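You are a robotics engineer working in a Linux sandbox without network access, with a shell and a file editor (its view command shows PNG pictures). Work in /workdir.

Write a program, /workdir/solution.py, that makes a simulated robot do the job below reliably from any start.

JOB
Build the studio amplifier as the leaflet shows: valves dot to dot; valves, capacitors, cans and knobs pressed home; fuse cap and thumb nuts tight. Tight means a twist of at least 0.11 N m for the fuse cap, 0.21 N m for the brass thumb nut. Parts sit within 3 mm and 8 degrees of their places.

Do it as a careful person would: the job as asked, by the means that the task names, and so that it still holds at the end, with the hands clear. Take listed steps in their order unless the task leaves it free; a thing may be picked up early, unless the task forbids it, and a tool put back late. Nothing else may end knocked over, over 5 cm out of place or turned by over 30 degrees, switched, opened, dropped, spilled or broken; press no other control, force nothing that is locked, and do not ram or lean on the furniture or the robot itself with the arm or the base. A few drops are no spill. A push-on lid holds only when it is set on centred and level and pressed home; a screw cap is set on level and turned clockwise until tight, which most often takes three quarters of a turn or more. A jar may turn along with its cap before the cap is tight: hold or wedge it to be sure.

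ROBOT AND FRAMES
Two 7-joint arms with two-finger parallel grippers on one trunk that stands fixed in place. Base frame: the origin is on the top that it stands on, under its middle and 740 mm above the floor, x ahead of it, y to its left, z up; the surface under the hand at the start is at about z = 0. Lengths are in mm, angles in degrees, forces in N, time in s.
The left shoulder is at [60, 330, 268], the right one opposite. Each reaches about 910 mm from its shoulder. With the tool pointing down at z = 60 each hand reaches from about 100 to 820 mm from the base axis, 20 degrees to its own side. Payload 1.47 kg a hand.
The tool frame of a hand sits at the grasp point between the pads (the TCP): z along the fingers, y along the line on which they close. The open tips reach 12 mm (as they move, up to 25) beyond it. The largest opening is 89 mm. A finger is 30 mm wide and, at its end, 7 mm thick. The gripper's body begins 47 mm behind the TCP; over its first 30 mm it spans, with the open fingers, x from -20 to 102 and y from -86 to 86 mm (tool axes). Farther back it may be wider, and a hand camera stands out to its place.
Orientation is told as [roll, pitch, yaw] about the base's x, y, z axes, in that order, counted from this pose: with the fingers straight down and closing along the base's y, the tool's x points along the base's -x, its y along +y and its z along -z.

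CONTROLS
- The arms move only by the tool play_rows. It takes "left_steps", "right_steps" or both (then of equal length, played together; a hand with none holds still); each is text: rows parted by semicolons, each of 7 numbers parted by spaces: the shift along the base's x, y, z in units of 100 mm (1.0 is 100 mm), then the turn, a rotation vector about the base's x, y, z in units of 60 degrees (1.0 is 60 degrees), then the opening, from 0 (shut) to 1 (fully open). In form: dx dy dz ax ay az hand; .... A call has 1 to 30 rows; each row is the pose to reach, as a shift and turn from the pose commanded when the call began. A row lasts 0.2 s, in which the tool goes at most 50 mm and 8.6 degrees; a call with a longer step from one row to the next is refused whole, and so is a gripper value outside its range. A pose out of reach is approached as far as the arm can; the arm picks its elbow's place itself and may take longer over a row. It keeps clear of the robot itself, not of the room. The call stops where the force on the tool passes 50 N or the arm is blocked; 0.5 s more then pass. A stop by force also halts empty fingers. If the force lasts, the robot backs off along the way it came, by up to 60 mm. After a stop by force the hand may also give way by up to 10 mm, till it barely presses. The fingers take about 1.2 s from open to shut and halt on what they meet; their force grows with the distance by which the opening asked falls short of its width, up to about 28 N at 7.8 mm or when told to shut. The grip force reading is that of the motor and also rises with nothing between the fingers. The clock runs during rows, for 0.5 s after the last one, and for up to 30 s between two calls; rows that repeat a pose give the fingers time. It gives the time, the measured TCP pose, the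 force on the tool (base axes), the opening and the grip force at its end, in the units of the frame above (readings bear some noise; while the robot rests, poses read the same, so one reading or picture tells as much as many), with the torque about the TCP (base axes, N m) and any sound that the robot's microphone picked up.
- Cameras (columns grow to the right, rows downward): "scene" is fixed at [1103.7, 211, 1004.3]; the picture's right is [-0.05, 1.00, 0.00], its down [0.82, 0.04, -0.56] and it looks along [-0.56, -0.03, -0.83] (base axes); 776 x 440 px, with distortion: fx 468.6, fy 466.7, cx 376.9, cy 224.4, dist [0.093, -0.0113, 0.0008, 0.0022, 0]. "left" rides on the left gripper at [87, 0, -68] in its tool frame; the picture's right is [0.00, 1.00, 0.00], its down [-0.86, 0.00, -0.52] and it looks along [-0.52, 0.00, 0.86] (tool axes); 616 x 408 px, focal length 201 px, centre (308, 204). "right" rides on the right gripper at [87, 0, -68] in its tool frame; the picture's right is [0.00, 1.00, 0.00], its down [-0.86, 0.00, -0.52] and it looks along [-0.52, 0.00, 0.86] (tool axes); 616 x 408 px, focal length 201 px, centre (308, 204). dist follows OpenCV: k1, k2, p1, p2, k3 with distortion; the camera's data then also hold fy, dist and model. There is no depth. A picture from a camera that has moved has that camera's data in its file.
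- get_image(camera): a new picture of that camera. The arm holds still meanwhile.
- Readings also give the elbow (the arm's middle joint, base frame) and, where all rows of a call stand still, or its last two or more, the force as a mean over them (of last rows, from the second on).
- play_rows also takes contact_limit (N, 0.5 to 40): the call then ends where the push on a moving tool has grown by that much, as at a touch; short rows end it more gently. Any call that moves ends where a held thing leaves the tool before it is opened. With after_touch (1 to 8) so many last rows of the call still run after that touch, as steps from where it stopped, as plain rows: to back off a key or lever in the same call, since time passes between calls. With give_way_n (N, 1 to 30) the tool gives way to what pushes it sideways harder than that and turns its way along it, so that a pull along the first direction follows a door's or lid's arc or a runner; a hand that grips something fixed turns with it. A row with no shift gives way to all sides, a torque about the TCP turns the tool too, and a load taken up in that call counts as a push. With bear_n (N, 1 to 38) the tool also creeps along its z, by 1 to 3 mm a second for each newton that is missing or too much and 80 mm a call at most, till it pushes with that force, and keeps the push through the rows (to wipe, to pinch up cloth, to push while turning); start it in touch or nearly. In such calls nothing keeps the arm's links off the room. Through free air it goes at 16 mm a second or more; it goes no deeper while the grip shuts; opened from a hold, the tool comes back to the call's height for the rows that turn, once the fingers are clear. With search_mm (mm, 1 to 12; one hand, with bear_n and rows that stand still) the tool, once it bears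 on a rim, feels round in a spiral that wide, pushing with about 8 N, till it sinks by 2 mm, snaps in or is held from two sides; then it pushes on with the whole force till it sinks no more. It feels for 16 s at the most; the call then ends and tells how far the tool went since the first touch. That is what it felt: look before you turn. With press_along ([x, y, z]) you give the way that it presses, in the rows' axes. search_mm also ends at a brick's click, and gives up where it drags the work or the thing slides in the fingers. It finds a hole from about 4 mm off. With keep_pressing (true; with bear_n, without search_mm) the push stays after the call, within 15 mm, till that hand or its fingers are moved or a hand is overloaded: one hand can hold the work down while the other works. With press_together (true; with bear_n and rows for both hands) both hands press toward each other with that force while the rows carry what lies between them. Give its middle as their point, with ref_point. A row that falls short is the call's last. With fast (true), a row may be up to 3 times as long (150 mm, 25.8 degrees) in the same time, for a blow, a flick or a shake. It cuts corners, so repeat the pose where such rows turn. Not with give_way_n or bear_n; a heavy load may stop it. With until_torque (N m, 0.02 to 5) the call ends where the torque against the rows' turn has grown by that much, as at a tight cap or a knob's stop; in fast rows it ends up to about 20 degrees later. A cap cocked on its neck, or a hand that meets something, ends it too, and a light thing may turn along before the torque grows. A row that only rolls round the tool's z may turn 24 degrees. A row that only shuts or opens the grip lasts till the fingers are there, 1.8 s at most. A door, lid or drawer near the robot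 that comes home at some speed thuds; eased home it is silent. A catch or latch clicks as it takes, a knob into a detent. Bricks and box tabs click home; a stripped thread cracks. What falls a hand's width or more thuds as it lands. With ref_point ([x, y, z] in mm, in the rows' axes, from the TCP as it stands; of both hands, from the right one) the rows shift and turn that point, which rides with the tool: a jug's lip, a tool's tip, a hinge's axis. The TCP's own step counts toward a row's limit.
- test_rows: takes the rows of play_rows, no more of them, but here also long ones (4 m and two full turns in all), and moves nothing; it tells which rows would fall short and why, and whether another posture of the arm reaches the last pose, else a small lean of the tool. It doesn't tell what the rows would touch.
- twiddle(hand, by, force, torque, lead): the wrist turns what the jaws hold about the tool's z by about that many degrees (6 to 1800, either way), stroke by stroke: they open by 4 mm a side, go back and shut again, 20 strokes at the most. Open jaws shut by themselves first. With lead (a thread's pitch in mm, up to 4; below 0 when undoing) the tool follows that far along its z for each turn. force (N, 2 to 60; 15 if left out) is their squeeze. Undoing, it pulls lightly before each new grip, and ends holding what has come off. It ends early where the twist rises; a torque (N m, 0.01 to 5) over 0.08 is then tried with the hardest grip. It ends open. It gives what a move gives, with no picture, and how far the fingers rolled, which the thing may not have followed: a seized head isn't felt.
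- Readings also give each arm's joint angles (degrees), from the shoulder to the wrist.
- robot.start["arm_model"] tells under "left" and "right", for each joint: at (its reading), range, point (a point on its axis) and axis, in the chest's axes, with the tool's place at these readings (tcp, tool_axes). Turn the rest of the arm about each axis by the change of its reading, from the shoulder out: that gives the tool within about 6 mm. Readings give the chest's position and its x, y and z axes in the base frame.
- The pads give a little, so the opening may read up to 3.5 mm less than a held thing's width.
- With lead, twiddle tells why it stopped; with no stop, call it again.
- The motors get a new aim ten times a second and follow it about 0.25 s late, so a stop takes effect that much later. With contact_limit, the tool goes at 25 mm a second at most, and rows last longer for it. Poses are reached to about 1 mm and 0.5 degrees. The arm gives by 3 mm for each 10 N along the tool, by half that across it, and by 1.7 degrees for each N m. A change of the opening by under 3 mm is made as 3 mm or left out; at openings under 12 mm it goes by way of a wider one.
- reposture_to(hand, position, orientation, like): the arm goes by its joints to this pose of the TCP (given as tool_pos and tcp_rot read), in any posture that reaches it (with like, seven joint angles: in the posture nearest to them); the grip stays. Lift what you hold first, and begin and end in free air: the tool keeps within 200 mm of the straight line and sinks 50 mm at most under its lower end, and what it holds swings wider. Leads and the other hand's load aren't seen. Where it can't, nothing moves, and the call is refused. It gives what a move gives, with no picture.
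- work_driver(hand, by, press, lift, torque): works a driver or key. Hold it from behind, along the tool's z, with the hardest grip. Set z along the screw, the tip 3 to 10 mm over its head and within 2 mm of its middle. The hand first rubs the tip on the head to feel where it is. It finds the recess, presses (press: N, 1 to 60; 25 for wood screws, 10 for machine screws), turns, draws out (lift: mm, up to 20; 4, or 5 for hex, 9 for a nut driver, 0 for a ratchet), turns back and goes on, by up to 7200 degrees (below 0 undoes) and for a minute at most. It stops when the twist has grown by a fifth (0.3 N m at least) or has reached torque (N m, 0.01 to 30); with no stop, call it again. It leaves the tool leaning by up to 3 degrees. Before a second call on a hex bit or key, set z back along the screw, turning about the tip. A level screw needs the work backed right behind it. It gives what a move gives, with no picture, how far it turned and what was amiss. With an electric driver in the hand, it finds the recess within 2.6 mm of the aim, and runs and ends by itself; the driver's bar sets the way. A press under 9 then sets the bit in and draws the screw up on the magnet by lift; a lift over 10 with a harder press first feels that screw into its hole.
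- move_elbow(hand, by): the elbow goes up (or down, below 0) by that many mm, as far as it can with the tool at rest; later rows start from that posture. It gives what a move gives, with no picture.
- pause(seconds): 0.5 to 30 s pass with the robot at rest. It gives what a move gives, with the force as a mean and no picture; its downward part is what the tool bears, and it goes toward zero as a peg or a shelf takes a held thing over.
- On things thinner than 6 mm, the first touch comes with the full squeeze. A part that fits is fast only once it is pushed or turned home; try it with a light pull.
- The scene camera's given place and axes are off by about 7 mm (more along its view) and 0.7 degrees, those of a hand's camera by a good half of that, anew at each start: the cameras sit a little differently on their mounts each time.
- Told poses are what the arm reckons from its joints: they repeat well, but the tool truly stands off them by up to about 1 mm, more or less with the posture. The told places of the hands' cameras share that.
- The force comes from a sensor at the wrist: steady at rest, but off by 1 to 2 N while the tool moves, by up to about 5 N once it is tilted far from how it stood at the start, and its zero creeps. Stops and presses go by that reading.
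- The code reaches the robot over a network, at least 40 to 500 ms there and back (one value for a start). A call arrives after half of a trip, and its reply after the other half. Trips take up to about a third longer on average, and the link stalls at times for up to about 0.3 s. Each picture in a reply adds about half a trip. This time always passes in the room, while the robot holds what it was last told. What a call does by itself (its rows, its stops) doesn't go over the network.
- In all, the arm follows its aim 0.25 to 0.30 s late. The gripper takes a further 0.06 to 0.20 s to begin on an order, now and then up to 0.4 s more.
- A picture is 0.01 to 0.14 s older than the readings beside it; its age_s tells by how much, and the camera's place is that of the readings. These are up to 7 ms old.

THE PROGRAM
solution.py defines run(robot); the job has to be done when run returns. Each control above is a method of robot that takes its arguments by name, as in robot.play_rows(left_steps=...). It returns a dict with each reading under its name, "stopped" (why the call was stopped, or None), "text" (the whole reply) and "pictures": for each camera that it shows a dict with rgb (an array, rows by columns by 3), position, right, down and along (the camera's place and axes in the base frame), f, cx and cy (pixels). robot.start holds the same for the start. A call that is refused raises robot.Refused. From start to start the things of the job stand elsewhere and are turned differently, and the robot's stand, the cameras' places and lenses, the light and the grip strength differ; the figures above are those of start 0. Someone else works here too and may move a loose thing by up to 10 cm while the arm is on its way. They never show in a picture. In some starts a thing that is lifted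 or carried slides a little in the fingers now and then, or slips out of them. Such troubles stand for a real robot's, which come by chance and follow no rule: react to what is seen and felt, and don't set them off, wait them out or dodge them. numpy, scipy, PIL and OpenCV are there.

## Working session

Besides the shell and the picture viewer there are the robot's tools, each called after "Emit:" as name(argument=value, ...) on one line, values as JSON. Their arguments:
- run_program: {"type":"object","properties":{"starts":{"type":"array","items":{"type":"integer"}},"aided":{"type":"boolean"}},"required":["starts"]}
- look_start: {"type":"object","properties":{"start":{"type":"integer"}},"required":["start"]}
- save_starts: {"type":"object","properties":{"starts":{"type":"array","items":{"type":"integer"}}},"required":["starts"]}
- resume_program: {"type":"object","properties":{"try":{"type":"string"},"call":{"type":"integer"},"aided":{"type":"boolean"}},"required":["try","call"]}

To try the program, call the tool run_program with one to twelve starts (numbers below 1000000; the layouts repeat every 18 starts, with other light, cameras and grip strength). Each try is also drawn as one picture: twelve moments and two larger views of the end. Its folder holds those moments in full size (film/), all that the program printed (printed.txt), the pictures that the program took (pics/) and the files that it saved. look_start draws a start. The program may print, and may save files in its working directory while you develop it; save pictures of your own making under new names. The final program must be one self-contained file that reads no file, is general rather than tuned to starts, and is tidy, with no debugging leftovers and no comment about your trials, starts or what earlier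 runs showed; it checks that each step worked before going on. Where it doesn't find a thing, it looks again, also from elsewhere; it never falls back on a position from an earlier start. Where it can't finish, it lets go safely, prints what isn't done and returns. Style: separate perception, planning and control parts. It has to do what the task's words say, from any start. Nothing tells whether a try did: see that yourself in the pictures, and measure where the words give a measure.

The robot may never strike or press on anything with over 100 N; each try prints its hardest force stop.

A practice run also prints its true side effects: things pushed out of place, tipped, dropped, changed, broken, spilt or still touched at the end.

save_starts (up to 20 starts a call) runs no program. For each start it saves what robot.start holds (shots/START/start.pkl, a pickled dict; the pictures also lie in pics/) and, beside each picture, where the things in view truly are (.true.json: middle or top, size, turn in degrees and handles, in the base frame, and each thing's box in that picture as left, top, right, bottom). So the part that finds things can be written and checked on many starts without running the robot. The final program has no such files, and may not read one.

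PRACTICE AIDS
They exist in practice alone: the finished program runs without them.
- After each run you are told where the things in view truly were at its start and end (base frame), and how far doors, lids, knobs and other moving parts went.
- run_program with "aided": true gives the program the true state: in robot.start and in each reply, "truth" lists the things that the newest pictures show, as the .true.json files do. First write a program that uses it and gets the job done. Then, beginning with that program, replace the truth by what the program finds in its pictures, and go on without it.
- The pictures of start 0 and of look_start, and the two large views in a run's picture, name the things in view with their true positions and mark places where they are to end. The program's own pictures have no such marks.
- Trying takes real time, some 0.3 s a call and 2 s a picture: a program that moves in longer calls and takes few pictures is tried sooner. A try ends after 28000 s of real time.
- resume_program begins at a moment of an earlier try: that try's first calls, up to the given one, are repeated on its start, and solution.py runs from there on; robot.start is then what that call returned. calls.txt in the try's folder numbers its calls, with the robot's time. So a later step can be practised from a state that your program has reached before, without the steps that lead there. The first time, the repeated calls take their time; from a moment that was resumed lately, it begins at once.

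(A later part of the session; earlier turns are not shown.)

```bash
cd /workdir; cat src/80_fitter.py src/90_job.py src/55_bench.py
```

```text
# ======================================================================================================================
# Control: handling the parts
# ======================================================================================================================

TRIAL_FORCE, FULL_FORCE = 18, 37
PECKS = [(0, 0, 0), (2.5, 0, 0), (-2.5, 0, 0), (0, 0, 7), (0, 0, -7),      # ahead, aside and turned
         (1.2, 2.2, 0), (-1.2, -2.2, 0), (1.2, -2.2, 0), (-1.2, 2.2, 0)]


class Fitter:
    """Takes parts from where they are and puts them in their sockets."""

    def __init__(self, arms, scout, bench):
        self.arms, self.scout, self.bench = arms, scout, bench
        self.source = None       # the part that was last picked up, as it lay before

    def fit(self, kind, at):
        """Puts a part of this kind in its socket, by way of a tray if it has to be taken anew."""
        socket, handling = socket_for(kind, at, self.bench), HANDLING[kind]
        for _ in range(8):
            hand, spot = self.fetch(kind, socket)
            if spot is socket:
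                break
            self.put_down(hand, spot)
        else:
            raise Setback(f"the {kind.name} cannot be taken so that it fits")
        if kind.keyed and not hand.load.oriented:
            self.scout.read_key(hand)
        if handling.snaps:
            self.press_in(hand, socket)
        else:
            self.set_in(hand, socket)
            if handling.torque:
                self.screw_down(hand, socket)
            hand.release()
        self.bench.fitted.append(Part(kind, pose_of((*at, handling.home))))
        with suppress(Setback):
            hand.withdraw()

    def fetch(self, kind, socket):
        """Picks up a part of this kind; returns the hand that has it and the place to which it can take it."""
        for _ in range(6):
            part, grasp = self.choose(kind, socket)
            hand, planned = self.arms.use(grasp.side), part.pose
            if isinstance(grasp, Shove):
                self.shove(hand, part, grasp)
                continue
            try:
                self.arms.go(hand, backed(planned @ grasp.grip, STANDOFF), grasp.opening)
                if not self.scout.confirm(part, hand.view()):
                    if not self.scout.examine(part):
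                        self.scout.take_stock([part.middle])
                elif pose_gap(planned @ grasp.grip, part.pose @ grasp.grip) < 6:
                    self.pick(hand, part, grasp)
                    return hand, grasp.place
            except Setback:
                part.failed += (grasp,)
                raise
        raise Setback(f"the {kind.name} is never where it was seen")

    def choose(self, kind, socket):
        """The part of this kind to take (one that is in the way, else one that is easy to take) and the grasp for it;
        if none can be taken, a shove that frees one."""
        bench = self.bench
        home = nearest_side(bench.tray_of(kind).pose[:3, 3])
        linkages = {side: self.arms.hands[side].linkage for side in sorted(SHOULDERS, key=lambda side: side != home)}
        parts = [part for part in bench.loose if part.kind is kind]
        if not parts:
            raise Impasse(f"a {kind.name} is nowhere to be found")
        for part in sorted(parts, key=lambda part: (bench.ground(part.middle[None])[0] < PLATE, not part.upright)):
            if (part.doubtful or not part.examined and kind.marked_on("side", "top")) and not self.scout.examine(part):
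                raise Setback(f"the {kind.name} was not where it had been seen")
            grasp = plan_move(part, socket, bench, linkages)
            if grasp:
                return part, grasp
        for part in parts:
            shove = not part.failed and plan_shove(part, bench, linkages)
            if shove:
                return part, shove
            part.failed = ()
            part.doubt()
        raise Setback(f"no {kind.name} can be got at")

    def shove(self, hand, part, shove):
        """Pushes a part along with the shut fingers till it is in the open or meets something."""
        self.arms.go(hand, backed(shove.start, STANDOFF), 0)
        hand.grip(0)
        part.doubt()
        if not hand.touch(shove.start, 6, stride=5):
            hand.touch(shove.end, 4, stride=4)
            way = unit((shove.end - shove.start)[:3, 3])
            part.pose = shifted(part.pose, max(0, (hand.pose - shove.start)[:3, 3] @ way - SHOVE_GAP) * way)
            hand.touch(shifted(hand.pose, -3 * way), 4)
        hand.withdraw()

    def pick(self, hand, part, grasp):
        tool = part.pose @ grasp.grip
        hand.line(backed(tool, STANDOFF - 15))
        if abs(hand.opening - grasp.opening) > 3:
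            hand.grip(grasp.opening)
        if hand.touch(tool, 6, stride=5) and hand.off(tool) > 2:
            part.doubt()
            raise Setback(f"the hand met something on its way to the {part.kind.name}")
        hand.settle(tool, 0.8)
        if not hand.take(replace(part, pose=inverse(grasp.grip), examined=part.examined and part.upright, failed=())):
            hand.grip(grasp.opening)
            part.doubt()
            raise Setback(f"the fingers missed the {part.kind.name}")
        self.bench.loose.remove(part)
        self.source = part
        hand.line(shifted(hand.pose, STANDOFF * Z), 15)

    def aim(self, hand, spot, height, angle):
        """The tool's pose that has the held part's foot at this height over its place."""
        return spot.pose(height, angle) @ inverse(hand.load.pose)

    def bring(self, hand, spot):
        """Carries the held part high over its place and makes sure of that; returns which way round it goes in."""
        low = spot.seat + STANDOFF
        high = max(low, *(shape.top + 15 for shape in spot.fixture.shapes))
        for _ in range(3):
            solids = self.arms.obstacles(hand)
            angle = plan_turn(hand.linkage, hand.pose, hand.load, spot, solids)
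            if angle is None:
                raise Setback(f"there is no room to put the {hand.load.kind.name} in as it is held")
            tools = [self.aim(hand, spot, height, angle) for height in np.linspace(low, high, 4)]
            self.arms.go(hand, tools[max(np.flatnonzero(hand.linkage.posture_for(tools)[1]), default=0)])
            planned = self.aim(hand, spot, spot.seat, angle)
            found = self.scout.line_up(hand, spot, 6, sidestep=58 * (hand.load.kind is GUARD))
            if not found and spot.fixture is self.bench.chassis:
                self.scout.locate_chassis(hand, spot.fixture.pose)
            elif pose_gap(planned, self.aim(hand, spot, spot.seat, angle)) < 7:
                break
        if HANDLING[hand.load.kind].torque and spot.fixture is self.bench.chassis:
            back = turning_room(hand.linkage, hand.joints, planned, spot.pose(0)[:3, 3], 1, hand.opening + 9, solids)
            hand.roll(hand.held.pose[:3, 3], back)
            angle += back
        return angle

    def lower(self, hand, spot, angle):
        """Lines the held part up by sight just over its place, and lowers it till it touches."""
        if hand.touch(self.aim(hand, spot, spot.clear + 9, angle), 6, stride=5):
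            raise Setback(f"something is in the {hand.load.kind.name}'s way")
        self.scout.line_up(hand, spot, 2)
        hand.settle(self.aim(hand, spot, spot.clear + 6, angle))
        hand.tare()
        if spot.clear - spot.strands < 30 or not hand.touch(self.aim(hand, spot, spot.strands + 8, angle), 3, stride=5):
            hand.touch(self.aim(hand, spot, spot.seat - 3, angle), 3)

    def raise_off(self, hand, spot):
        """Lifts the held part off its place; tells whether it came away freely."""
        return not hand.touch(shifted(hand.pose, (spot.clear + 9 - hand.foot_height) * Z), 10, stride=5)

    def set_in(self, hand, spot):
        """Sets the held part in a place that takes it without force."""
        angle = self.bring(hand, spot)
        for turned in (0, 0.5, -0.5):
            self.lower(hand, spot, angle + turned)
            if not spot.takes(hand.foot_height) and hand.load.kind is GUARD:
                hand.nestle(6)
            elif not spot.takes(hand.foot_height):
                hand.search(8, 3)
            if spot.takes(hand.foot_height):
                return angle
            self.raise_off(hand, spot)
        raise Setback(f"the {hand.load.kind.name} finds no way in")

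    def put_down(self, hand, spot):
        angle = self.set_in(hand, spot)
        part = replace(hand.load, pose=spot.pose(spot.seat, angle))
        self.leave(hand, part.rested(min(spot.seat, self.bench.ground(part.middle[None])[0])))

    def leave(self, hand, part):
        """Lets go of the held part, which should come to rest as given."""
        part.oriented &= part.upright
        part.doubt()
        self.bench.loose.append(part)
        hand.release(12)
        hand.withdraw()

    def press(self, hand, socket, foot, sunk=False):
        """Presses harder and harder on a part whose foot is this far below the hand, turning it the way its key urges.
        The full force is used only once the part sinks; tells whether it did."""
        axes, start, force = hand.pose[:3, :3], hand.pose[2, 3], 3
        for _ in range(14):
            force = min(force + 5, FULL_FORCE if sunk else TRIAL_FORCE)
            hand.push(force, axes)
            height = hand.pose[2, 3] - foot
            sunk = sunk or start - hand.pose[2, 3] > 3.5 or socket.takes(height)
            stalled = force == (FULL_FORCE if sunk else TRIAL_FORCE) and abs(hand.twist) < (0.15 if sunk else 0.06)
            if hand.snapped or stalled or height < socket.seat - 4:
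                break
            axes = turn(Z, np.clip((3.5 if sunk else 10) * hand.twist, -1.3, 1.3)) @ axes
        hand.push(2, axes)
        return sunk

    def press_in(self, hand, socket):
        """Presses the held part home, trying a little to the side or turned if it finds no way in."""
        kind, angle = hand.load.kind, self.bring(hand, socket)
        for ahead, aside, turned in PECKS:
            self.lower(hand, socket.beside(turn(Z, heading_of(hand.pose)) @ (ahead, aside, 0)), angle + turned * kind.keyed)
            sunk = hand.snapped or self.press(hand, socket, hand.pose[2, 3] - hand.foot_height)
            if sunk and not hand.snapped:
                self.scout.check_load(hand, hand.view())
            if hand.snapped or sunk and socket.takes(hand.foot_height - 2) or not self.raise_off(hand, socket):
                break
        else:
            hand.load.examined = hand.load.oriented = False
            raise Setback(f"the {kind.name} finds no way in")
        standing = Part(kind, socket.pose(max(hand.foot_height, socket.seat), angle), examined=True)
        hand.release()
        if not hand.snapped:
            self.bench.loose.append(standing)
            self.press_on(hand, kind, socket)
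            self.bench.loose.remove(standing)
        elif kind is KNOB:
            self.true_up(hand, Part(kind, socket.pose(socket.seat)))

    def press_on(self, hand, kind, socket):
        """Presses with the shut fingers on a part that stands in its socket."""
        def tips_at(height):
            return pose_of(socket.pose(height + kind.height)[:3, 3] - fingertip(0) * hand.pose[:3, 2], hand.pose[:3, :3])

        hand.withdraw(60)
        hand.line(tips_at(socket.strands + 15))
        hand.grip(0)
        hand.tare()
        hand.touch(tips_at(socket.seat - 3), 3)
        foot = tips_at(socket.seat)[2, 3] - socket.seat
        self.press(hand, socket, foot, sunk=True)
        if not hand.snapped and abs(hand.pose[2, 3] - foot - socket.seat) > 1.5:
            raise Setback(f"the {kind.name} does not go home")

    def true_up(self, hand, knob):
        """Turns a knob that has been pressed home till its pointer stands right."""
        centre = knob.pose[:3, 3]
        for _ in range(2):
            error = self.scout.read_pointer(hand, knob)
            if abs(error) < 5.5:
                return
            spin = heading_of(inverse(spun(knob.pose, error)) @ hand.pose)
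            hand.roll(centre, 22.5 - spin % 45)
            hand.grip(0)
            hand.roll(centre, -error, 2, until_torque=0.25)
            hand.release()

    def screw_down(self, hand, socket):
        """Turns the held part clockwise, stroke by stroke, till it has been felt to be tight twice running."""
        kind, solids = hand.load.kind, self.arms.obstacles(hand)
        handling, centre = HANDLING[kind], (socket.pose(0)[:3, 3] + hand.held.pose[:3, 3]) / 2 * (1, 1, 0)
        turned = stops = 0
        for _ in range(40):
            room, before = turning_room(hand.linkage, hand.joints, hand.pose, centre, -1, kind.width + 9, solids), hand.pose
            stopped = hand.roll(centre, -room, 8 if stops else 20, bear_n=4, until_torque=handling.torque)
            turned += (heading_of(before) - heading_of(hand.pose) + 30) % 360 - 30
            cocked = stopped and turned < handling.thread / 2
            if cocked:
                hand.roll(centre, 60)
                turned -= 60
            stops = stops + 1 if stopped and not cocked else 0
            if stops == 2:
                return
            if turned > 1.3 * handling.thread + 400:
                break
            height = np.interp(turned, (0, handling.thread), (handling.seat, handling.home))
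            centre = self.shift_grip(hand, centre + height * Z, 60 if stops else 300, solids) * (1, 1, 0)
        if hand.touch(shifted(hand.pose, 12 * Z), 9):
            hand.release()
            raise Impasse(f"the {kind.name} does not come tight")
        self.source.examined = hand.load.examined = False
        raise Setback(f"the {kind.name} does not take the thread")

    def shift_grip(self, hand, foot, most, solids):
        """Lets go of a part that stands on its thread, turns back and takes it again; returns where it was felt."""
        kind = hand.load.kind
        hand.release()
        tool = pose_of(foot) @ grip_on(kind, heading_of(hand.pose))
        hand.line(shifted(tool, 3 * Z))
        back = min(most, turning_room(hand.linkage, hand.joints, tool, foot, 1, kind.width + 9, solids))
        hand.roll(foot, back, 23)
        hand.settle(swung(tool, turn(Z, back), foot), 0.7)
        before = hand.pose
        if not hand.take(Part(kind, inverse(grip_on(kind, 0)))):
            hand.grip(kind.width + 9)
            raise Setback(f"the {kind.name} is gone from its thread")
        closing = before[:3, 1]
        return foot + closing * (closing @ (hand.pose[:3, 3] - foot)) * 0.7

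    def recover(self):
        """After a setback, frees the hands and finds out where things are."""
        for hand in self.arms.hands.values():
            if hand.load and not hand.holds(hand.load):
                lost, hand.load = hand.held.middle, None
                hand.withdraw(max(TRAVEL_HEIGHT - hand.pose[2, 3], 10))
                self.scout.take_stock([lost, self.source.middle])
            elif hand.load:
                self.put_back(hand)
            elif hand.pose[2, 3] < TRAVEL_HEIGHT - 40:
                hand.withdraw()
        self.scout.take_stock()

    def put_back(self, hand):
        """Stands the held part on a tray, or else lays it where it came from."""
        bench, part = self.bench, self.source
        hand.line(shifted(hand.pose, max(200 - hand.foot_height, 0) * Z), 15)
        self.scout.check_load(hand, hand.view())
        for spot in standing_places(hand.held, bench):
            if plan_turn(hand.linkage, hand.pose, hand.load, spot, self.arms.obstacles(hand)) is not None:
                try:
                    return self.put_down(hand, spot)
                except Setback:
                    if not (hand.load and hand.holds(hand.load)):
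                        raise
        tool = part.pose @ inverse(hand.load.pose)
        self.arms.go(hand, shifted(tool, STANDOFF * Z))
        hand.touch(shifted(tool, -2 * Z), 3, stride=4)
        self.leave(hand, hand.held)


# ======================================================================================================================
# The job
# ======================================================================================================================

STEPS = [*((KNOB, at) for at in SHAFTS),
         (FUSE, FUSE_HOLDER), (CAP, FUSE_HOLDER),
         *((CAPACITOR, at) for at in CAPACITOR_SOCKETS),
         *((DRIVER, at) for at in DRIVER_SOCKETS),
         *((CAN, at) for at in DRIVER_SOCKETS),
         (RECTIFIER, RECTIFIER_SOCKET), *((OUTPUT, at) for at in reversed(OUTPUT_SOCKETS)),
         (GUARD, (0, 0)),
         *((NUT, at) for at in POSTS)]
ATTEMPTS = 7


def persist(step, recover):
    """Does a step, recovering from setbacks and trying again; tells whether it was done."""
    for attempt in range(ATTEMPTS):
        try:
            if attempt:
                recover()
            step()
            return True
        except Setback as setback:
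            print(f"Setback: {setback}.")
            if isinstance(setback, Impasse):
                break
    return False


def run(robot):
    bench = Bench()
    arms = Arms(robot, bench)
    scout = Scout(arms, bench)
    fitter = Fitter(arms, scout, bench)
    undone = list(STEPS)
    if persist(lambda: scout.survey(robot.start["pictures"]), lambda: None) and persist(scout.take_stock, lambda: None):
        while undone and persist(lambda: fitter.fit(*undone[0]), fitter.recover):
            undone.pop(0)
    for hand in arms.hands.values():
        if hand.load:
            persist(fitter.recover, lambda: None)
        persist(lambda: arms.park(hand), hand.withdraw)
    print("Not done: " + ", ".join(kind.name for kind, _ in undone) + "." if undone else "The amplifier is built.")
# ======================================================================================================================
# Perception: what is known of the bench
# ======================================================================================================================

class Bench:
    """The chassis, the trays and the parts where they were last seen."""

    def __init__(self):
        self.chassis = None
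        self.trays = {}          # by their models
        self.loose = []
        self.fitted = []         # in the chassis' frame

    @property
    def fixtures(self):
        return [self.chassis, *self.trays.values()] if self.chassis else []

    @property
    def assembly(self):
        return [Part(part.kind, self.chassis.pose @ part.pose) for part in self.fitted]

    def solids(self, without=None):
        things = [*self.fixtures, *self.assembly, *(part for part in self.loose if part is not without)]
        return [BENCH, *MAST, *COLUMNS, *(solid for thing in things for solid in thing.solids)]

    def obstacles(self, without=None):
        """The solids, and the room that the hands keep out of: all that is low till both trays have been surveyed,
        and then the strip behind the work where the leaflet leans."""
        if len(self.trays) < len(STOCK):
            return [*self.solids(), Solid.box((-200, -900, 0), (1200, 900, 195))]
        valves, small = self.trays[VALVE_TRAY], self.trays[SMALL_TRAY]
        along = small.pose[:3, 3] - valves.pose[:3, 3]
        frame = pose_of(valves.pose[:3, 3] + along / 2, turn(Z, bearing(along)))
        rear = unplace(frame, small.solids[0].skin(300))[:, 1].max()
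        strip = Solid.box((-120, 0, -20), (norm(along) / 2 + 270, 60, 310))
        return [*self.solids(without), strip.placed(frame @ pose_of((rear + 45) * Y, turn(X, -28)))]

    def ground(self, points):
        """The height of what parts would rest on at these points."""
        level = np.zeros(points.shape[:-1])
        for fixture in self.fixtures:
            for shape in [shape for shape in fixture.shapes if shape.half[0] > 30]:
                level[shape.distance(unplace(fixture.pose, points * (1, 1, 0) + (shape.top - 1) * Z)) < 0] = shape.top
        return level

    def outside(self, points):
        """How far points lie outside the outline round all fixtures, within which there surely is bench."""
        corners = np.concatenate([fixture.solids[0].skin(400) for fixture in self.fixtures])
        sides = ConvexHull(corners[:, :2]).equations
        return (points[..., :2] @ sides[:, :2].T + sides[:, 2]).max(axis=-1)

    @property
    def missing(self):
        kinds = [kind for kinds in STOCK.values() for kind in kinds]
        for part in [*self.loose, *self.fitted]:
            kinds.remove(part.kind)
        return kinds

    def tray_of(self, kind):
        return next(self.trays[model] for model, kinds in STOCK.items() if kind in kinds)

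    def add(self, part):
        """Takes in a part that was found. Till its mark is read, it counts as packed square to its tray."""
        if not part.upright:
            level = unplace(part.pose, part.pose[:3, 3] + np.cross(Z, part.axis))
            part.pose = spun(part.pose, bearing(level) - 90)
        elif part.kind is not GUARD:
            part.pose = pose_of(part.pose[:3, 3], self.tray_of(part.kind).pose[:3, :3])
        self.loose.append(part)
```

```bash
cd /workdir; cat src/70_control.py; cat devhook.py; cat see.py
```

```text
# ======================================================================================================================
# Control: the hands
# ======================================================================================================================

TRAVEL_HEIGHT, RESTING_HEIGHT = 230.0, 400.0
SIDE_GIVE = 0.2              # mm by which a hand is steered for each newton that pushes it sideways
SPLAY = 0.19                 # mm by which a hand moves away from its shoulder for each newton that it bears


class Setback(Exception):
    """A step did not go as planned; looking again and retrying may mend it."""


class Impasse(Setback):
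    """A step did not go as planned, and retrying would only do harm."""


class Hand:
    """One arm with its gripper and camera. Rows are reckoned from the pose that was last measured."""

    def __init__(self, robot, side):
        self.robot, self.side = robot, side
        self.linkage = Linkage(robot.start["arm_model"][side], np.array(robot.start["chest position"]))
        self.mount = Mount()
        self.reading = robot.start
        self.order = min(1.0, self.opening / FULL_OPENING)
        self.load = None         # the part in the fingers, in the tool's frame
        self.taken = None        # the load as it was taken, or as it came to rest after it slid
        self.snapped = False     # whether the load has been heard to snap home
        self.idle_twist = 0.0    # what the wrist reads while the load hangs free

    def value(self, name):
        return np.array(self.reading[f"{self.side}_{name}"], float)

    @property
    def pose(self):
        axes = Rotation.from_euler("xyz", self.value("tcp_rot"), degrees=True).as_matrix() @ FINGERS_DOWN
        return pose_of(self.value("tool_pos"), axes)

    @property
    def joints(self):
        return self.value("joint angles")

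    @property
    def opening(self):
        return float(self.value("width"))

    @property
    def twist(self):
        """The torque on the tool about the vertical."""
        return self.value("wrist_torque")[2] - self.idle_twist

    @property
    def held(self):
        return replace(self.load, pose=self.pose @ self.load.pose)

    @property
    def foot_height(self):
        """The height of the load's foot, at its higher end if it is askew."""
        pose = self.held.pose
        return pose[2, 3] + abs(pose[2, 0]) * self.load.kind.solids[0].half[0]

    @property
    def cargo(self):
        return self.load.solids if self.load else []

    @property
    def solids(self):
        """The room that the arm takes up."""
        points = self.linkage.forward(self.joints[None])[1][0]
        links = [Solid.rod(points[1], points[3], 60), Solid.rod(points[3], points[5], 55)]
        return links + [solid.placed(self.pose) for solid in HAND_SOLIDS + finger_solids(self.opening) + self.cargo]

    @property
    def resting(self):
        return self.off(rest_pose(self.side)) < 20

    def holds(self, load):
        return 0.6 * load.span < self.opening < load.span + 3.5

    def off(self, goal):
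        return pose_gap(self.pose, goal)

    def call(self, control, **arguments):
        try:
            reply = getattr(self.robot, control)(**arguments)
        except self.robot.Refused as refusal:
            raise Setback(f"the robot refused a move: {refusal}") from None
        self.reading = {**self.reading, **reply}
        return reply

    def play(self, poses, opening=None, **options):
        """Plays the poses as rows, in as many calls as it takes; returns the last reply."""
        if opening is not None:
            self.order = float(np.clip(opening / FULL_OPENING, 0, 1))
        origin, poses = self.pose, list(poses)
        while True:
            rows = []
            for pose in poses[:30]:
                twist = rotation_vector(pose[:3, :3] @ origin[:3, :3].T)
                if norm(twist) > 152:
                    break
                rows.append([*(pose[:3, 3] - origin[:3, 3]) / 100, *twist / 60, self.order])
            text = ";".join(" ".join(f"{number:.5f}" for number in row) for row in rows)
            reply = self.call("play_rows", **{f"{self.side}_steps": text}, **options)
            self.snapped |= "heard: snap" in reply["text"]
            if self.load and "left the tool" in reply["text"]:
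                self.grip(0)
            if self.load and not self.holds(self.load):
                raise Setback(f"the {self.load.kind.name} slipped out of the fingers")
            origin, poses = poses[len(rows) - 1], poses[len(rows):]
            if reply["stopped"] or not poses:
                return reply

    def line(self, goal, stride=30):
        if self.play(glide(self.pose, goal, stride, 8))["stopped"]:
            raise Setback("the hand was stopped on its way")

    def settle(self, goal, within=0.3):
        for _ in range(2):
            if self.off(goal) > within:
                self.line(goal)

    def touch(self, goal, force, stride=3):
        """Moves toward a pose till something pushes back with this force; tells whether something did."""
        return bool(self.play(glide(self.pose, goal, stride, 8), contact_limit=force)["stopped"])

    def tare(self):
        self.idle_twist = self.value("wrist_torque")[2]

    def search(self, force, reach):
        """Bears down and feels round for a way in; tells whether there was one."""
        return bool(self.play([self.pose] * 3, bear_n=force, press_along=[0, 0, -1], search_mm=reach)["stopped"])

    def nestle(self, force):
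        """Bears down, giving way to whatever guides the load."""
        self.play([self.pose] * 8, bear_n=force, press_along=[0, 0, -1], give_way_n=2)

    def push(self, force, axes):
        """Bears straight down with this force, steering so that the arm's own give puts no side load on the work."""
        felt, outward = self.value("contact_force"), unit((self.pose[:3, 3] - SHOULDERS[self.side]) * (1, 1, 0))
        aside = SIDE_GIVE * felt * (1, 1, 0) - SPLAY * (force - felt[2]) * outward
        self.play([pose_of(self.pose[:3, 3] + aside, axes)] * 4, bear_n=force, press_along=[0, 0, -1])

    def roll(self, centre, angle, step=20, **options):
        """Turns about the vertical through a point; tells whether something stopped it."""
        tool = self.pose
        if angle_between(tool[:3, 2], -Z) > 1.5 or norm((tool[:3, 3] - centre)[:2]) > 4:
            step = min(step, 8)
        angles = np.linspace(0, angle, int(np.ceil(abs(angle) / step)) + 1)[1:]
        return len(angles) > 0 and bool(self.play([swung(tool, turn(Z, a), centre) for a in angles], **options)["stopped"])

    def withdraw(self, distance=STANDOFF):
        self.line(backed(self.pose, distance), 20)

    def grip(self, opening):
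        self.play([self.pose], opening)

    def take(self, load):
        """Shuts the fingers on a part, given in the tool's frame; tells whether they have it."""
        self.grip(0)
        if self.holds(load):
            self.load, self.taken, self.snapped = load, load.pose, False
        return self.load is not None

    def reorient(self, angle):
        """Takes note that the load is turned by this much about its axis from what was thought."""
        self.load.pose, self.taken, self.load.oriented = spun(self.load.pose, angle), spun(self.taken, angle), True

    def release(self, slack=9):
        self.load = None
        self.grip(self.opening + slack)

    def sweep(self, legs, opening=None):
        """Runs quickly through the legs of a planned path, resting at its corners."""
        rows = [pose for leg in legs for pose in [*leg[1:-1:2], leg[-1], leg[-1]]]
        if rows and self.play(rows, opening, fast=True)["stopped"]:
            raise Setback("the hand was stopped on its way")

    def reposture(self, goal):
        """Goes to a pose in free air in the posture with the elbow up; tells whether the arm found a way."""
        orientation = Rotation.from_matrix(goal[:3, :3] @ FINGERS_DOWN).as_euler("xyz", degrees=True)
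        try:
            self.call("reposture_to", hand=self.side, position=goal[:3, 3].tolist(), orientation=orientation.tolist(),
                      like=self.linkage.posture_for([goal])[0][0].tolist())
        except Setback:
            return False
        return True

    def path_to(self, goal, solids, opening=None, lowest=0.0):
        width = max(self.opening, opening or 0)
        return plan_path(self.linkage, self.joints, self.pose, goal, width, solids, self.cargo, lowest)

    def unwind(self, goal, solids):
        """Goes up, and by its joints to a pose high over a goal."""
        outward = np.sign(SHOULDERS[self.side][1]) * Y
        start = shifted(self.pose, 40 * outward * (self.pose[:3, 3] @ outward < -100))
        top, high = (lifted(self.linkage, plumb(pose), RESTING_HEIGHT) for pose in (start, goal))
        legs = self.path_to(top, solids)
        if legs is None:
            self.touch(lifted(self.linkage, start, RESTING_HEIGHT), 8, stride=5)
        else:
            self.sweep(legs)
        if self.pose[2, 3] > RESTING_HEIGHT - 80 and not self.reposture(high) and self.reposture(rest_pose(self.side)):
            self.reposture(high)

    def travel(self, goal, solids, opening, lowest):
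        """Goes round or over the solids to a pose in free air, changing the arm's posture on the way if need be."""
        for again in (False, True):
            legs = self.path_to(goal, solids, opening, lowest)
            if again or legs is None or abs(self.joints[2]) > 35 or self.joints[5] < 0:
                self.unwind(goal, solids)
                legs = self.path_to(goal, solids, opening, lowest)
            if legs is None:
                raise Setback("there is no clear way for the hand")
            self.sweep(legs, opening)
            if self.off(goal) < 8 and (again or abs(self.joints[2]) < 65):
                return
        raise Setback("the arm falls short")

    def view(self, picture=None):
        picture = picture or self.call("get_image", camera=self.side)["pictures"][self.side]
        blind = [solid.placed(self.pose) for solid in finger_solids(self.opening) + HAND_SOLIDS[:2]]
        return View(picture, self.mount, blind)


class Arms:
    """The two hands, kept clear of the things on the bench and of each other."""

    def __init__(self, robot, bench):
        self.hands, self.bench = {side: Hand(robot, side) for side in SHOULDERS}, bench

    def other(self, hand):
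        return next(other for other in self.hands.values() if other is not hand)

    def obstacles(self, hand):
        return self.bench.obstacles() + self.other(hand).solids

    def use(self, side):
        """A hand, once the other one is out of its way."""
        self.park(self.other(self.hands[side]))
        return self.hands[side]

    def park(self, hand):
        if not hand.resting:
            hand.travel(rest_pose(hand.side), self.obstacles(hand), None, RESTING_HEIGHT)

    def go(self, hand, goal, opening=None):
        """Takes a hand to a pose: straight there if that is nearly above or below it, else high over the bench."""
        hop = pose_gap(shifted(hand.pose, (goal[2, 3] - hand.pose[2, 3]) * Z), goal) < 25
        hand.travel(goal, self.obstacles(hand), opening, RESTING_HEIGHT if hand.resting else 0 if hop else TRAVEL_HEIGHT)

    def look(self, hand, tools, floor=0.0):
        """A view from the first of these poses that the hand can get to above this floor, or None."""
        solids = [*self.obstacles(hand), Solid.box((-200, -900, -50), (1200, 900, floor))]
        opening = hand.opening if hand.load else FULL_OPENING
        tool = first_free(hand.linkage, tools, opening, solids, load=hand.cargo)
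        if tool is None:
            return None
        try:
            self.go(hand, tool, None if hand.load else opening)
        except Setback:
            if hand.load:
                raise
            return None
        view = hand.view()
        view.blind += hand.held.solids if hand.load else []
        return view




# ---- development only
import pickle, time, builtins, traceback, os, re
np.set_printoptions(precision=1, suppress=True, linewidth=200)
LOG = open("log.txt", "w", buffering=1)
T0 = time.process_time()
START = int(re.findall(r"start(\d+)", os.getcwd())[-1]) if re.findall(r"start(\d+)", os.getcwd()) else -1
def log(*a): builtins.print(*a, file=LOG)
def print(*a): builtins.print(*a); log("!!", *a)
def desc(T): return np.r_[T[:3, 3], bearing(T[:3, 0]), angle_between(T[:3, 2], Z)]
TAG = ["start"]; COUNT = [0]; TRUTH = [None]; CALLS = [0]; LAST = [None]; WORLD = {}
NAMES = {CAPACITOR: "can capacitor", KNOB: "fluted knob", FUSE: "cartridge fuse"}
_call, _view = Hand.call, Hand.view
class TimeUp(Exception): pass
CAP_S = [2600]; BEFORE = [None]
def call(self, control, **kw):
    if self.reading.get("time_s", 0) > CAP_S[0]: raise TimeUp()
    if BEFORE[0]: kw = BEFORE[0](self, control, kw)
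    try: rep = _call(self, control, **kw)
    except Setback as e: log("  REFUSED", control, e); raise
    CALLS[0] += 1
    if control == "get_image":
        TRUTH[0] = rep.get("truth"); return rep
    s = self.side; opts = {k: v for k, v in kw.items() if not k.endswith("_steps") and k not in ("hand", "position", "orientation", "like", "press_along")}
    n = kw.get(s + "_steps", "").count(";") + 1
    P = self.pose
    extra = [x.split("; the commanded")[0].replace("the force on the tool changed by as much as was asked", "CONTACT").replace(" (left hand)", "").replace(" (right hand)", "") for x in rep["text"].split("\n") if not x.startswith(("left_", "right_", "time_s", "chest")) and "joints allow" not in x and "stops so far" not in x]
    o = ",".join(f"{k[:5]}={v}" if v is not True else k for k, v in opts.items())
    log(f"  #{CALLS[0]} t{rep['time_s']:.0f} {s[0]} {control[:4]}{n} {o} p{P[:3,3]} h{heading_of(P):.1f} l{angle_between(P[:3,2],-Z):.1f} F{self.value('contact_force')} T{np.round(self.value('wrist_torque'),2).tolist()} w{self.opening:.1f}" + (f" foot{self.foot_height:.1f}" if self.load else "") + (f" q{self.joints.round().astype(int)}" if kw.get('fast') or control[:4]=='repo' else '') + (f" {extra}" if extra else ""))
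    return rep
def view(self, picture=None):
    picture = picture or self.call("get_image", camera=self.side)["pictures"][self.side]
    v = _view(self, picture); COUNT[0] += 1
    p = dict(picture); p.update(tool=(self.pose[:3, 3], self.pose[:3, :3]), width=self.opening, truth=TRUTH[0], side=self.side, error=self.mount.error.copy(), white=self.mount.white.copy())
    b = WORLD.get("bench"); pack = lambda q: (q.kind.name, q.pose.copy())
    p.update(load=self.load and pack(self.held), loose=[pack(q) for q in b.loose], fitted=[pack(q) for q in b.fitted], fixtures=[(f.top, len(f.holes), f.pose.copy()) for f in b.fixtures], held=[pack(h.held) for h in WORLD["arms"].hands.values() if h.load])
    name = f"p{COUNT[0]:03d}_{self.side[0]}_{TAG[0]}.pkl"; pickle.dump(p, open(name, "wb")); v.name = name; log("  pic", name, f"call{CALLS[0]}")
    return v
Hand.call, Hand.view = call, view
def true_of(part):
    c = [t for t in TRUTH[0] or [] if t["name"] == NAMES.get(part.kind, part.kind.name)]
    return min(c, key=lambda t: norm(np.array(t["centre"]) - part.middle)) if c else None
def err(part):
    t = true_of(part)
    if not t: return f"at{desc(part.pose)}"
    return f"e{part.middle - t['centre']} yaw{wrap(bearing(part.pose[:3, 0]) - t['yaw']):.1f} tilt{angle_between(part.axis, Z):.1f}/{t['tilt']}"
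def wrap_method(cls, name, before=None, after=None):
    old = getattr(cls, name)
    def new(self, *a, **k):
        if before: before(self, *a, **k)
        r = old(self, *a, **k)
        if after: after(self, r, *a, **k)
        return r
    setattr(cls, name, new)
def tag(t): TAG[0] = t.replace(" ", "")
def spy(name):
    old = globals()[name]
    def new(*a, **k):
        r = old(*a, **k); WORLD[name] = r; return r
    globals()[name] = new
for n_ in ("fit_part", "fit_held", "fit_fixture", "read_mark"): spy(n_)
def mk():
    r = WORLD.pop("read_mark", "-"); return f"mark {r if r is None or isinstance(r, str) else round(float(r), 1)}"
def fixerr(f):
    t = [t for t in TRUTH[0] or [] if "chassis" in t["name"]]
    return f"e{f.pose[:2, 3] - t[0]['centre'][:2]} yaw{bearing(f.pose[:3, 0]) - t[0]['yaw']:.2f}" if t and f.top > 30 else f"at{desc(f.pose)}"
wrap_method(Scout, "__init__", after=lambda s, r, arms, bench: WORLD.update(bench=bench, arms=arms))
wrap_method(Scout, "survey", lambda s, *a: tag("survey"), lambda s, r, *a: [log("FOUND", q.kind.name, f"{q.score:.2f}", q.middle, q.axis if not q.upright else "") for q in s.bench.loose] + [log("FIXTURES", [desc(f.pose) for f in s.bench.fixtures], "missing", [k.name for k in s.bench.missing])])
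wrap_method(Scout, "locate_chassis", after=lambda s, r, h, *a, **k: log("CHASSIS", h.side, len(r), f"{WORLD['fit_fixture'].support:.2f}", fixerr(s.bench.chassis), h.mount.error[:3, 3], rotation_vector(h.mount.error[:3, :3])))
wrap_method(Scout, "take_stock", lambda s, *a: (tag("stock"), log("STOCK", a, [k.name for k in s.bench.missing])))
wrap_method(Scout, "examine", lambda s, q: tag("examine" + q.kind.name), lambda s, r, q: log("EXAMINE", q.kind.name, r, f"{WORLD['fit_part'].score:.2f}", err(q), desc(q.pose), mk()))
_find = find_parts
def find_parts(wanted, views, *a):
    t = time.process_time(); r = _find(wanted, views, *a)
    if TAG[0] != "survey": log("SEARCH", len(views), f"cpu{time.process_time() - t:.0f}", [(q.kind.name, round(float(q.score), 2), desc(q.pose)) for q in r])
    return r
wrap_method(Scout, "confirm", after=lambda s, r, q, v: log("CONFIRM", q.kind.name, r, f"{WORLD['fit_part'].score:.2f}", err(q), mk()))
wrap_method(Scout, "check_load", after=lambda s, r, h, v: log("LOAD", h.load.kind.name, r, f"{WORLD['fit_held'][0].score:.2f} slid{int(WORLD['fit_held'][1])}", err(h.held), mk(), "in tool", h.load.pose[:3, 3], h.load.axis * 57))
wrap_method(Scout, "line_up", lambda s, h, f, d, **k: tag(("high" if d > 3 else "hover") + h.load.kind.name), lambda s, r, h, f, d, **k: f.flat or log("LINEUP", r, f"{WORLD['fit_fixture'].support:.2f} n{WORLD['fit_fixture'].count}", fixerr(f.fixture)))
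wrap_method(Scout, "read_key", lambda s, h: tag("pins"), lambda s, r, h: log("PINS", mk(), err(h.held)))
wrap_method(Scout, "read_pointer", lambda s, h, k: tag("pointer"), lambda s, r, h, k: log("POINTER", f"{r:.1f}", err(k)))
wrap_method(Fitter, "fit", lambda s, k, at: log(f"STEP {k.name} {at} cpu{time.process_time() - T0:.0f}"))
wrap_method(Fitter, "choose", after=lambda s, r, k, so: (tag("over" + k.name), log("SHOVE", k.name, r[1].side, r[1].start[:3, 3], r[1].end[:3, 3]) if isinstance(r[1], Shove) else log("GRASP", k.name, r[1].side, f"from tilt{angle_between(r[0].axis, Z):.0f} {r[0].middle} spin{heading_of(r[1].grip):.0f} pitch{angle_between(r[1].grip[:3, 2], -Z):.0f} cost{r[1].cost:.1f} open{r[1].opening:.0f}", "socket" if r[1].place is so else f"to tilt{angle_between(r[1].place.axes[:, 2], Z):.0f} seat{r[1].place.seat:.1f} {r[1].place.pose(0)[:2, 3]}")))
wrap_method(Fitter, "recover", lambda s: log("RECOVER"))
_run = run
def run(robot):
    pickle.dump(robot.start, open("start.pkl", "wb"))
    if "SUBSETS" in globals(): STEPS[:] = [STEPS[i] for i in SUBSETS(START)]
    try: (globals().get("EXPERIMENTS", {}).get(START) or _run)(robot)
    except TimeUp: print("time cap")
    except Exception: log(traceback.format_exc()); raise
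from dr import *
def run_views(d,pat):
    M=mounts(d) or {}
    for f in sorted(glob.glob(d+'/p[0-9]*.pkl'))[::-1]:
        s={'l':'left','r':'right'}[os.path.basename(f).split('_')[1]]
        if s not in M: p=pickle.load(open(f,'rb'));M[s]=Mount(p['error'],p['white'])
        if len(M)==2: break
    if isinstance(pat,str): names=[os.path.basename(f) for f in sorted(glob.glob(f'{d}/p{pat}*.pkl'))]
    else: names=[os.path.basename(glob.glob(f'{d}/p{n:03d}_*')[0]) for n in pat]
    return [one(d,n,M) for n in names]
def D(s,run='014'): return f'/workdir/runs/{run}_start{s}'
def best(V,P,n=3):
    P=np.array(P,float);V=[v for v in V if v.contains(v.project(P)[None])[0] and unplace(v.pose,P)[2]>0]
    return sorted(V,key=lambda v:norm(v.eye-P))[:n]
```

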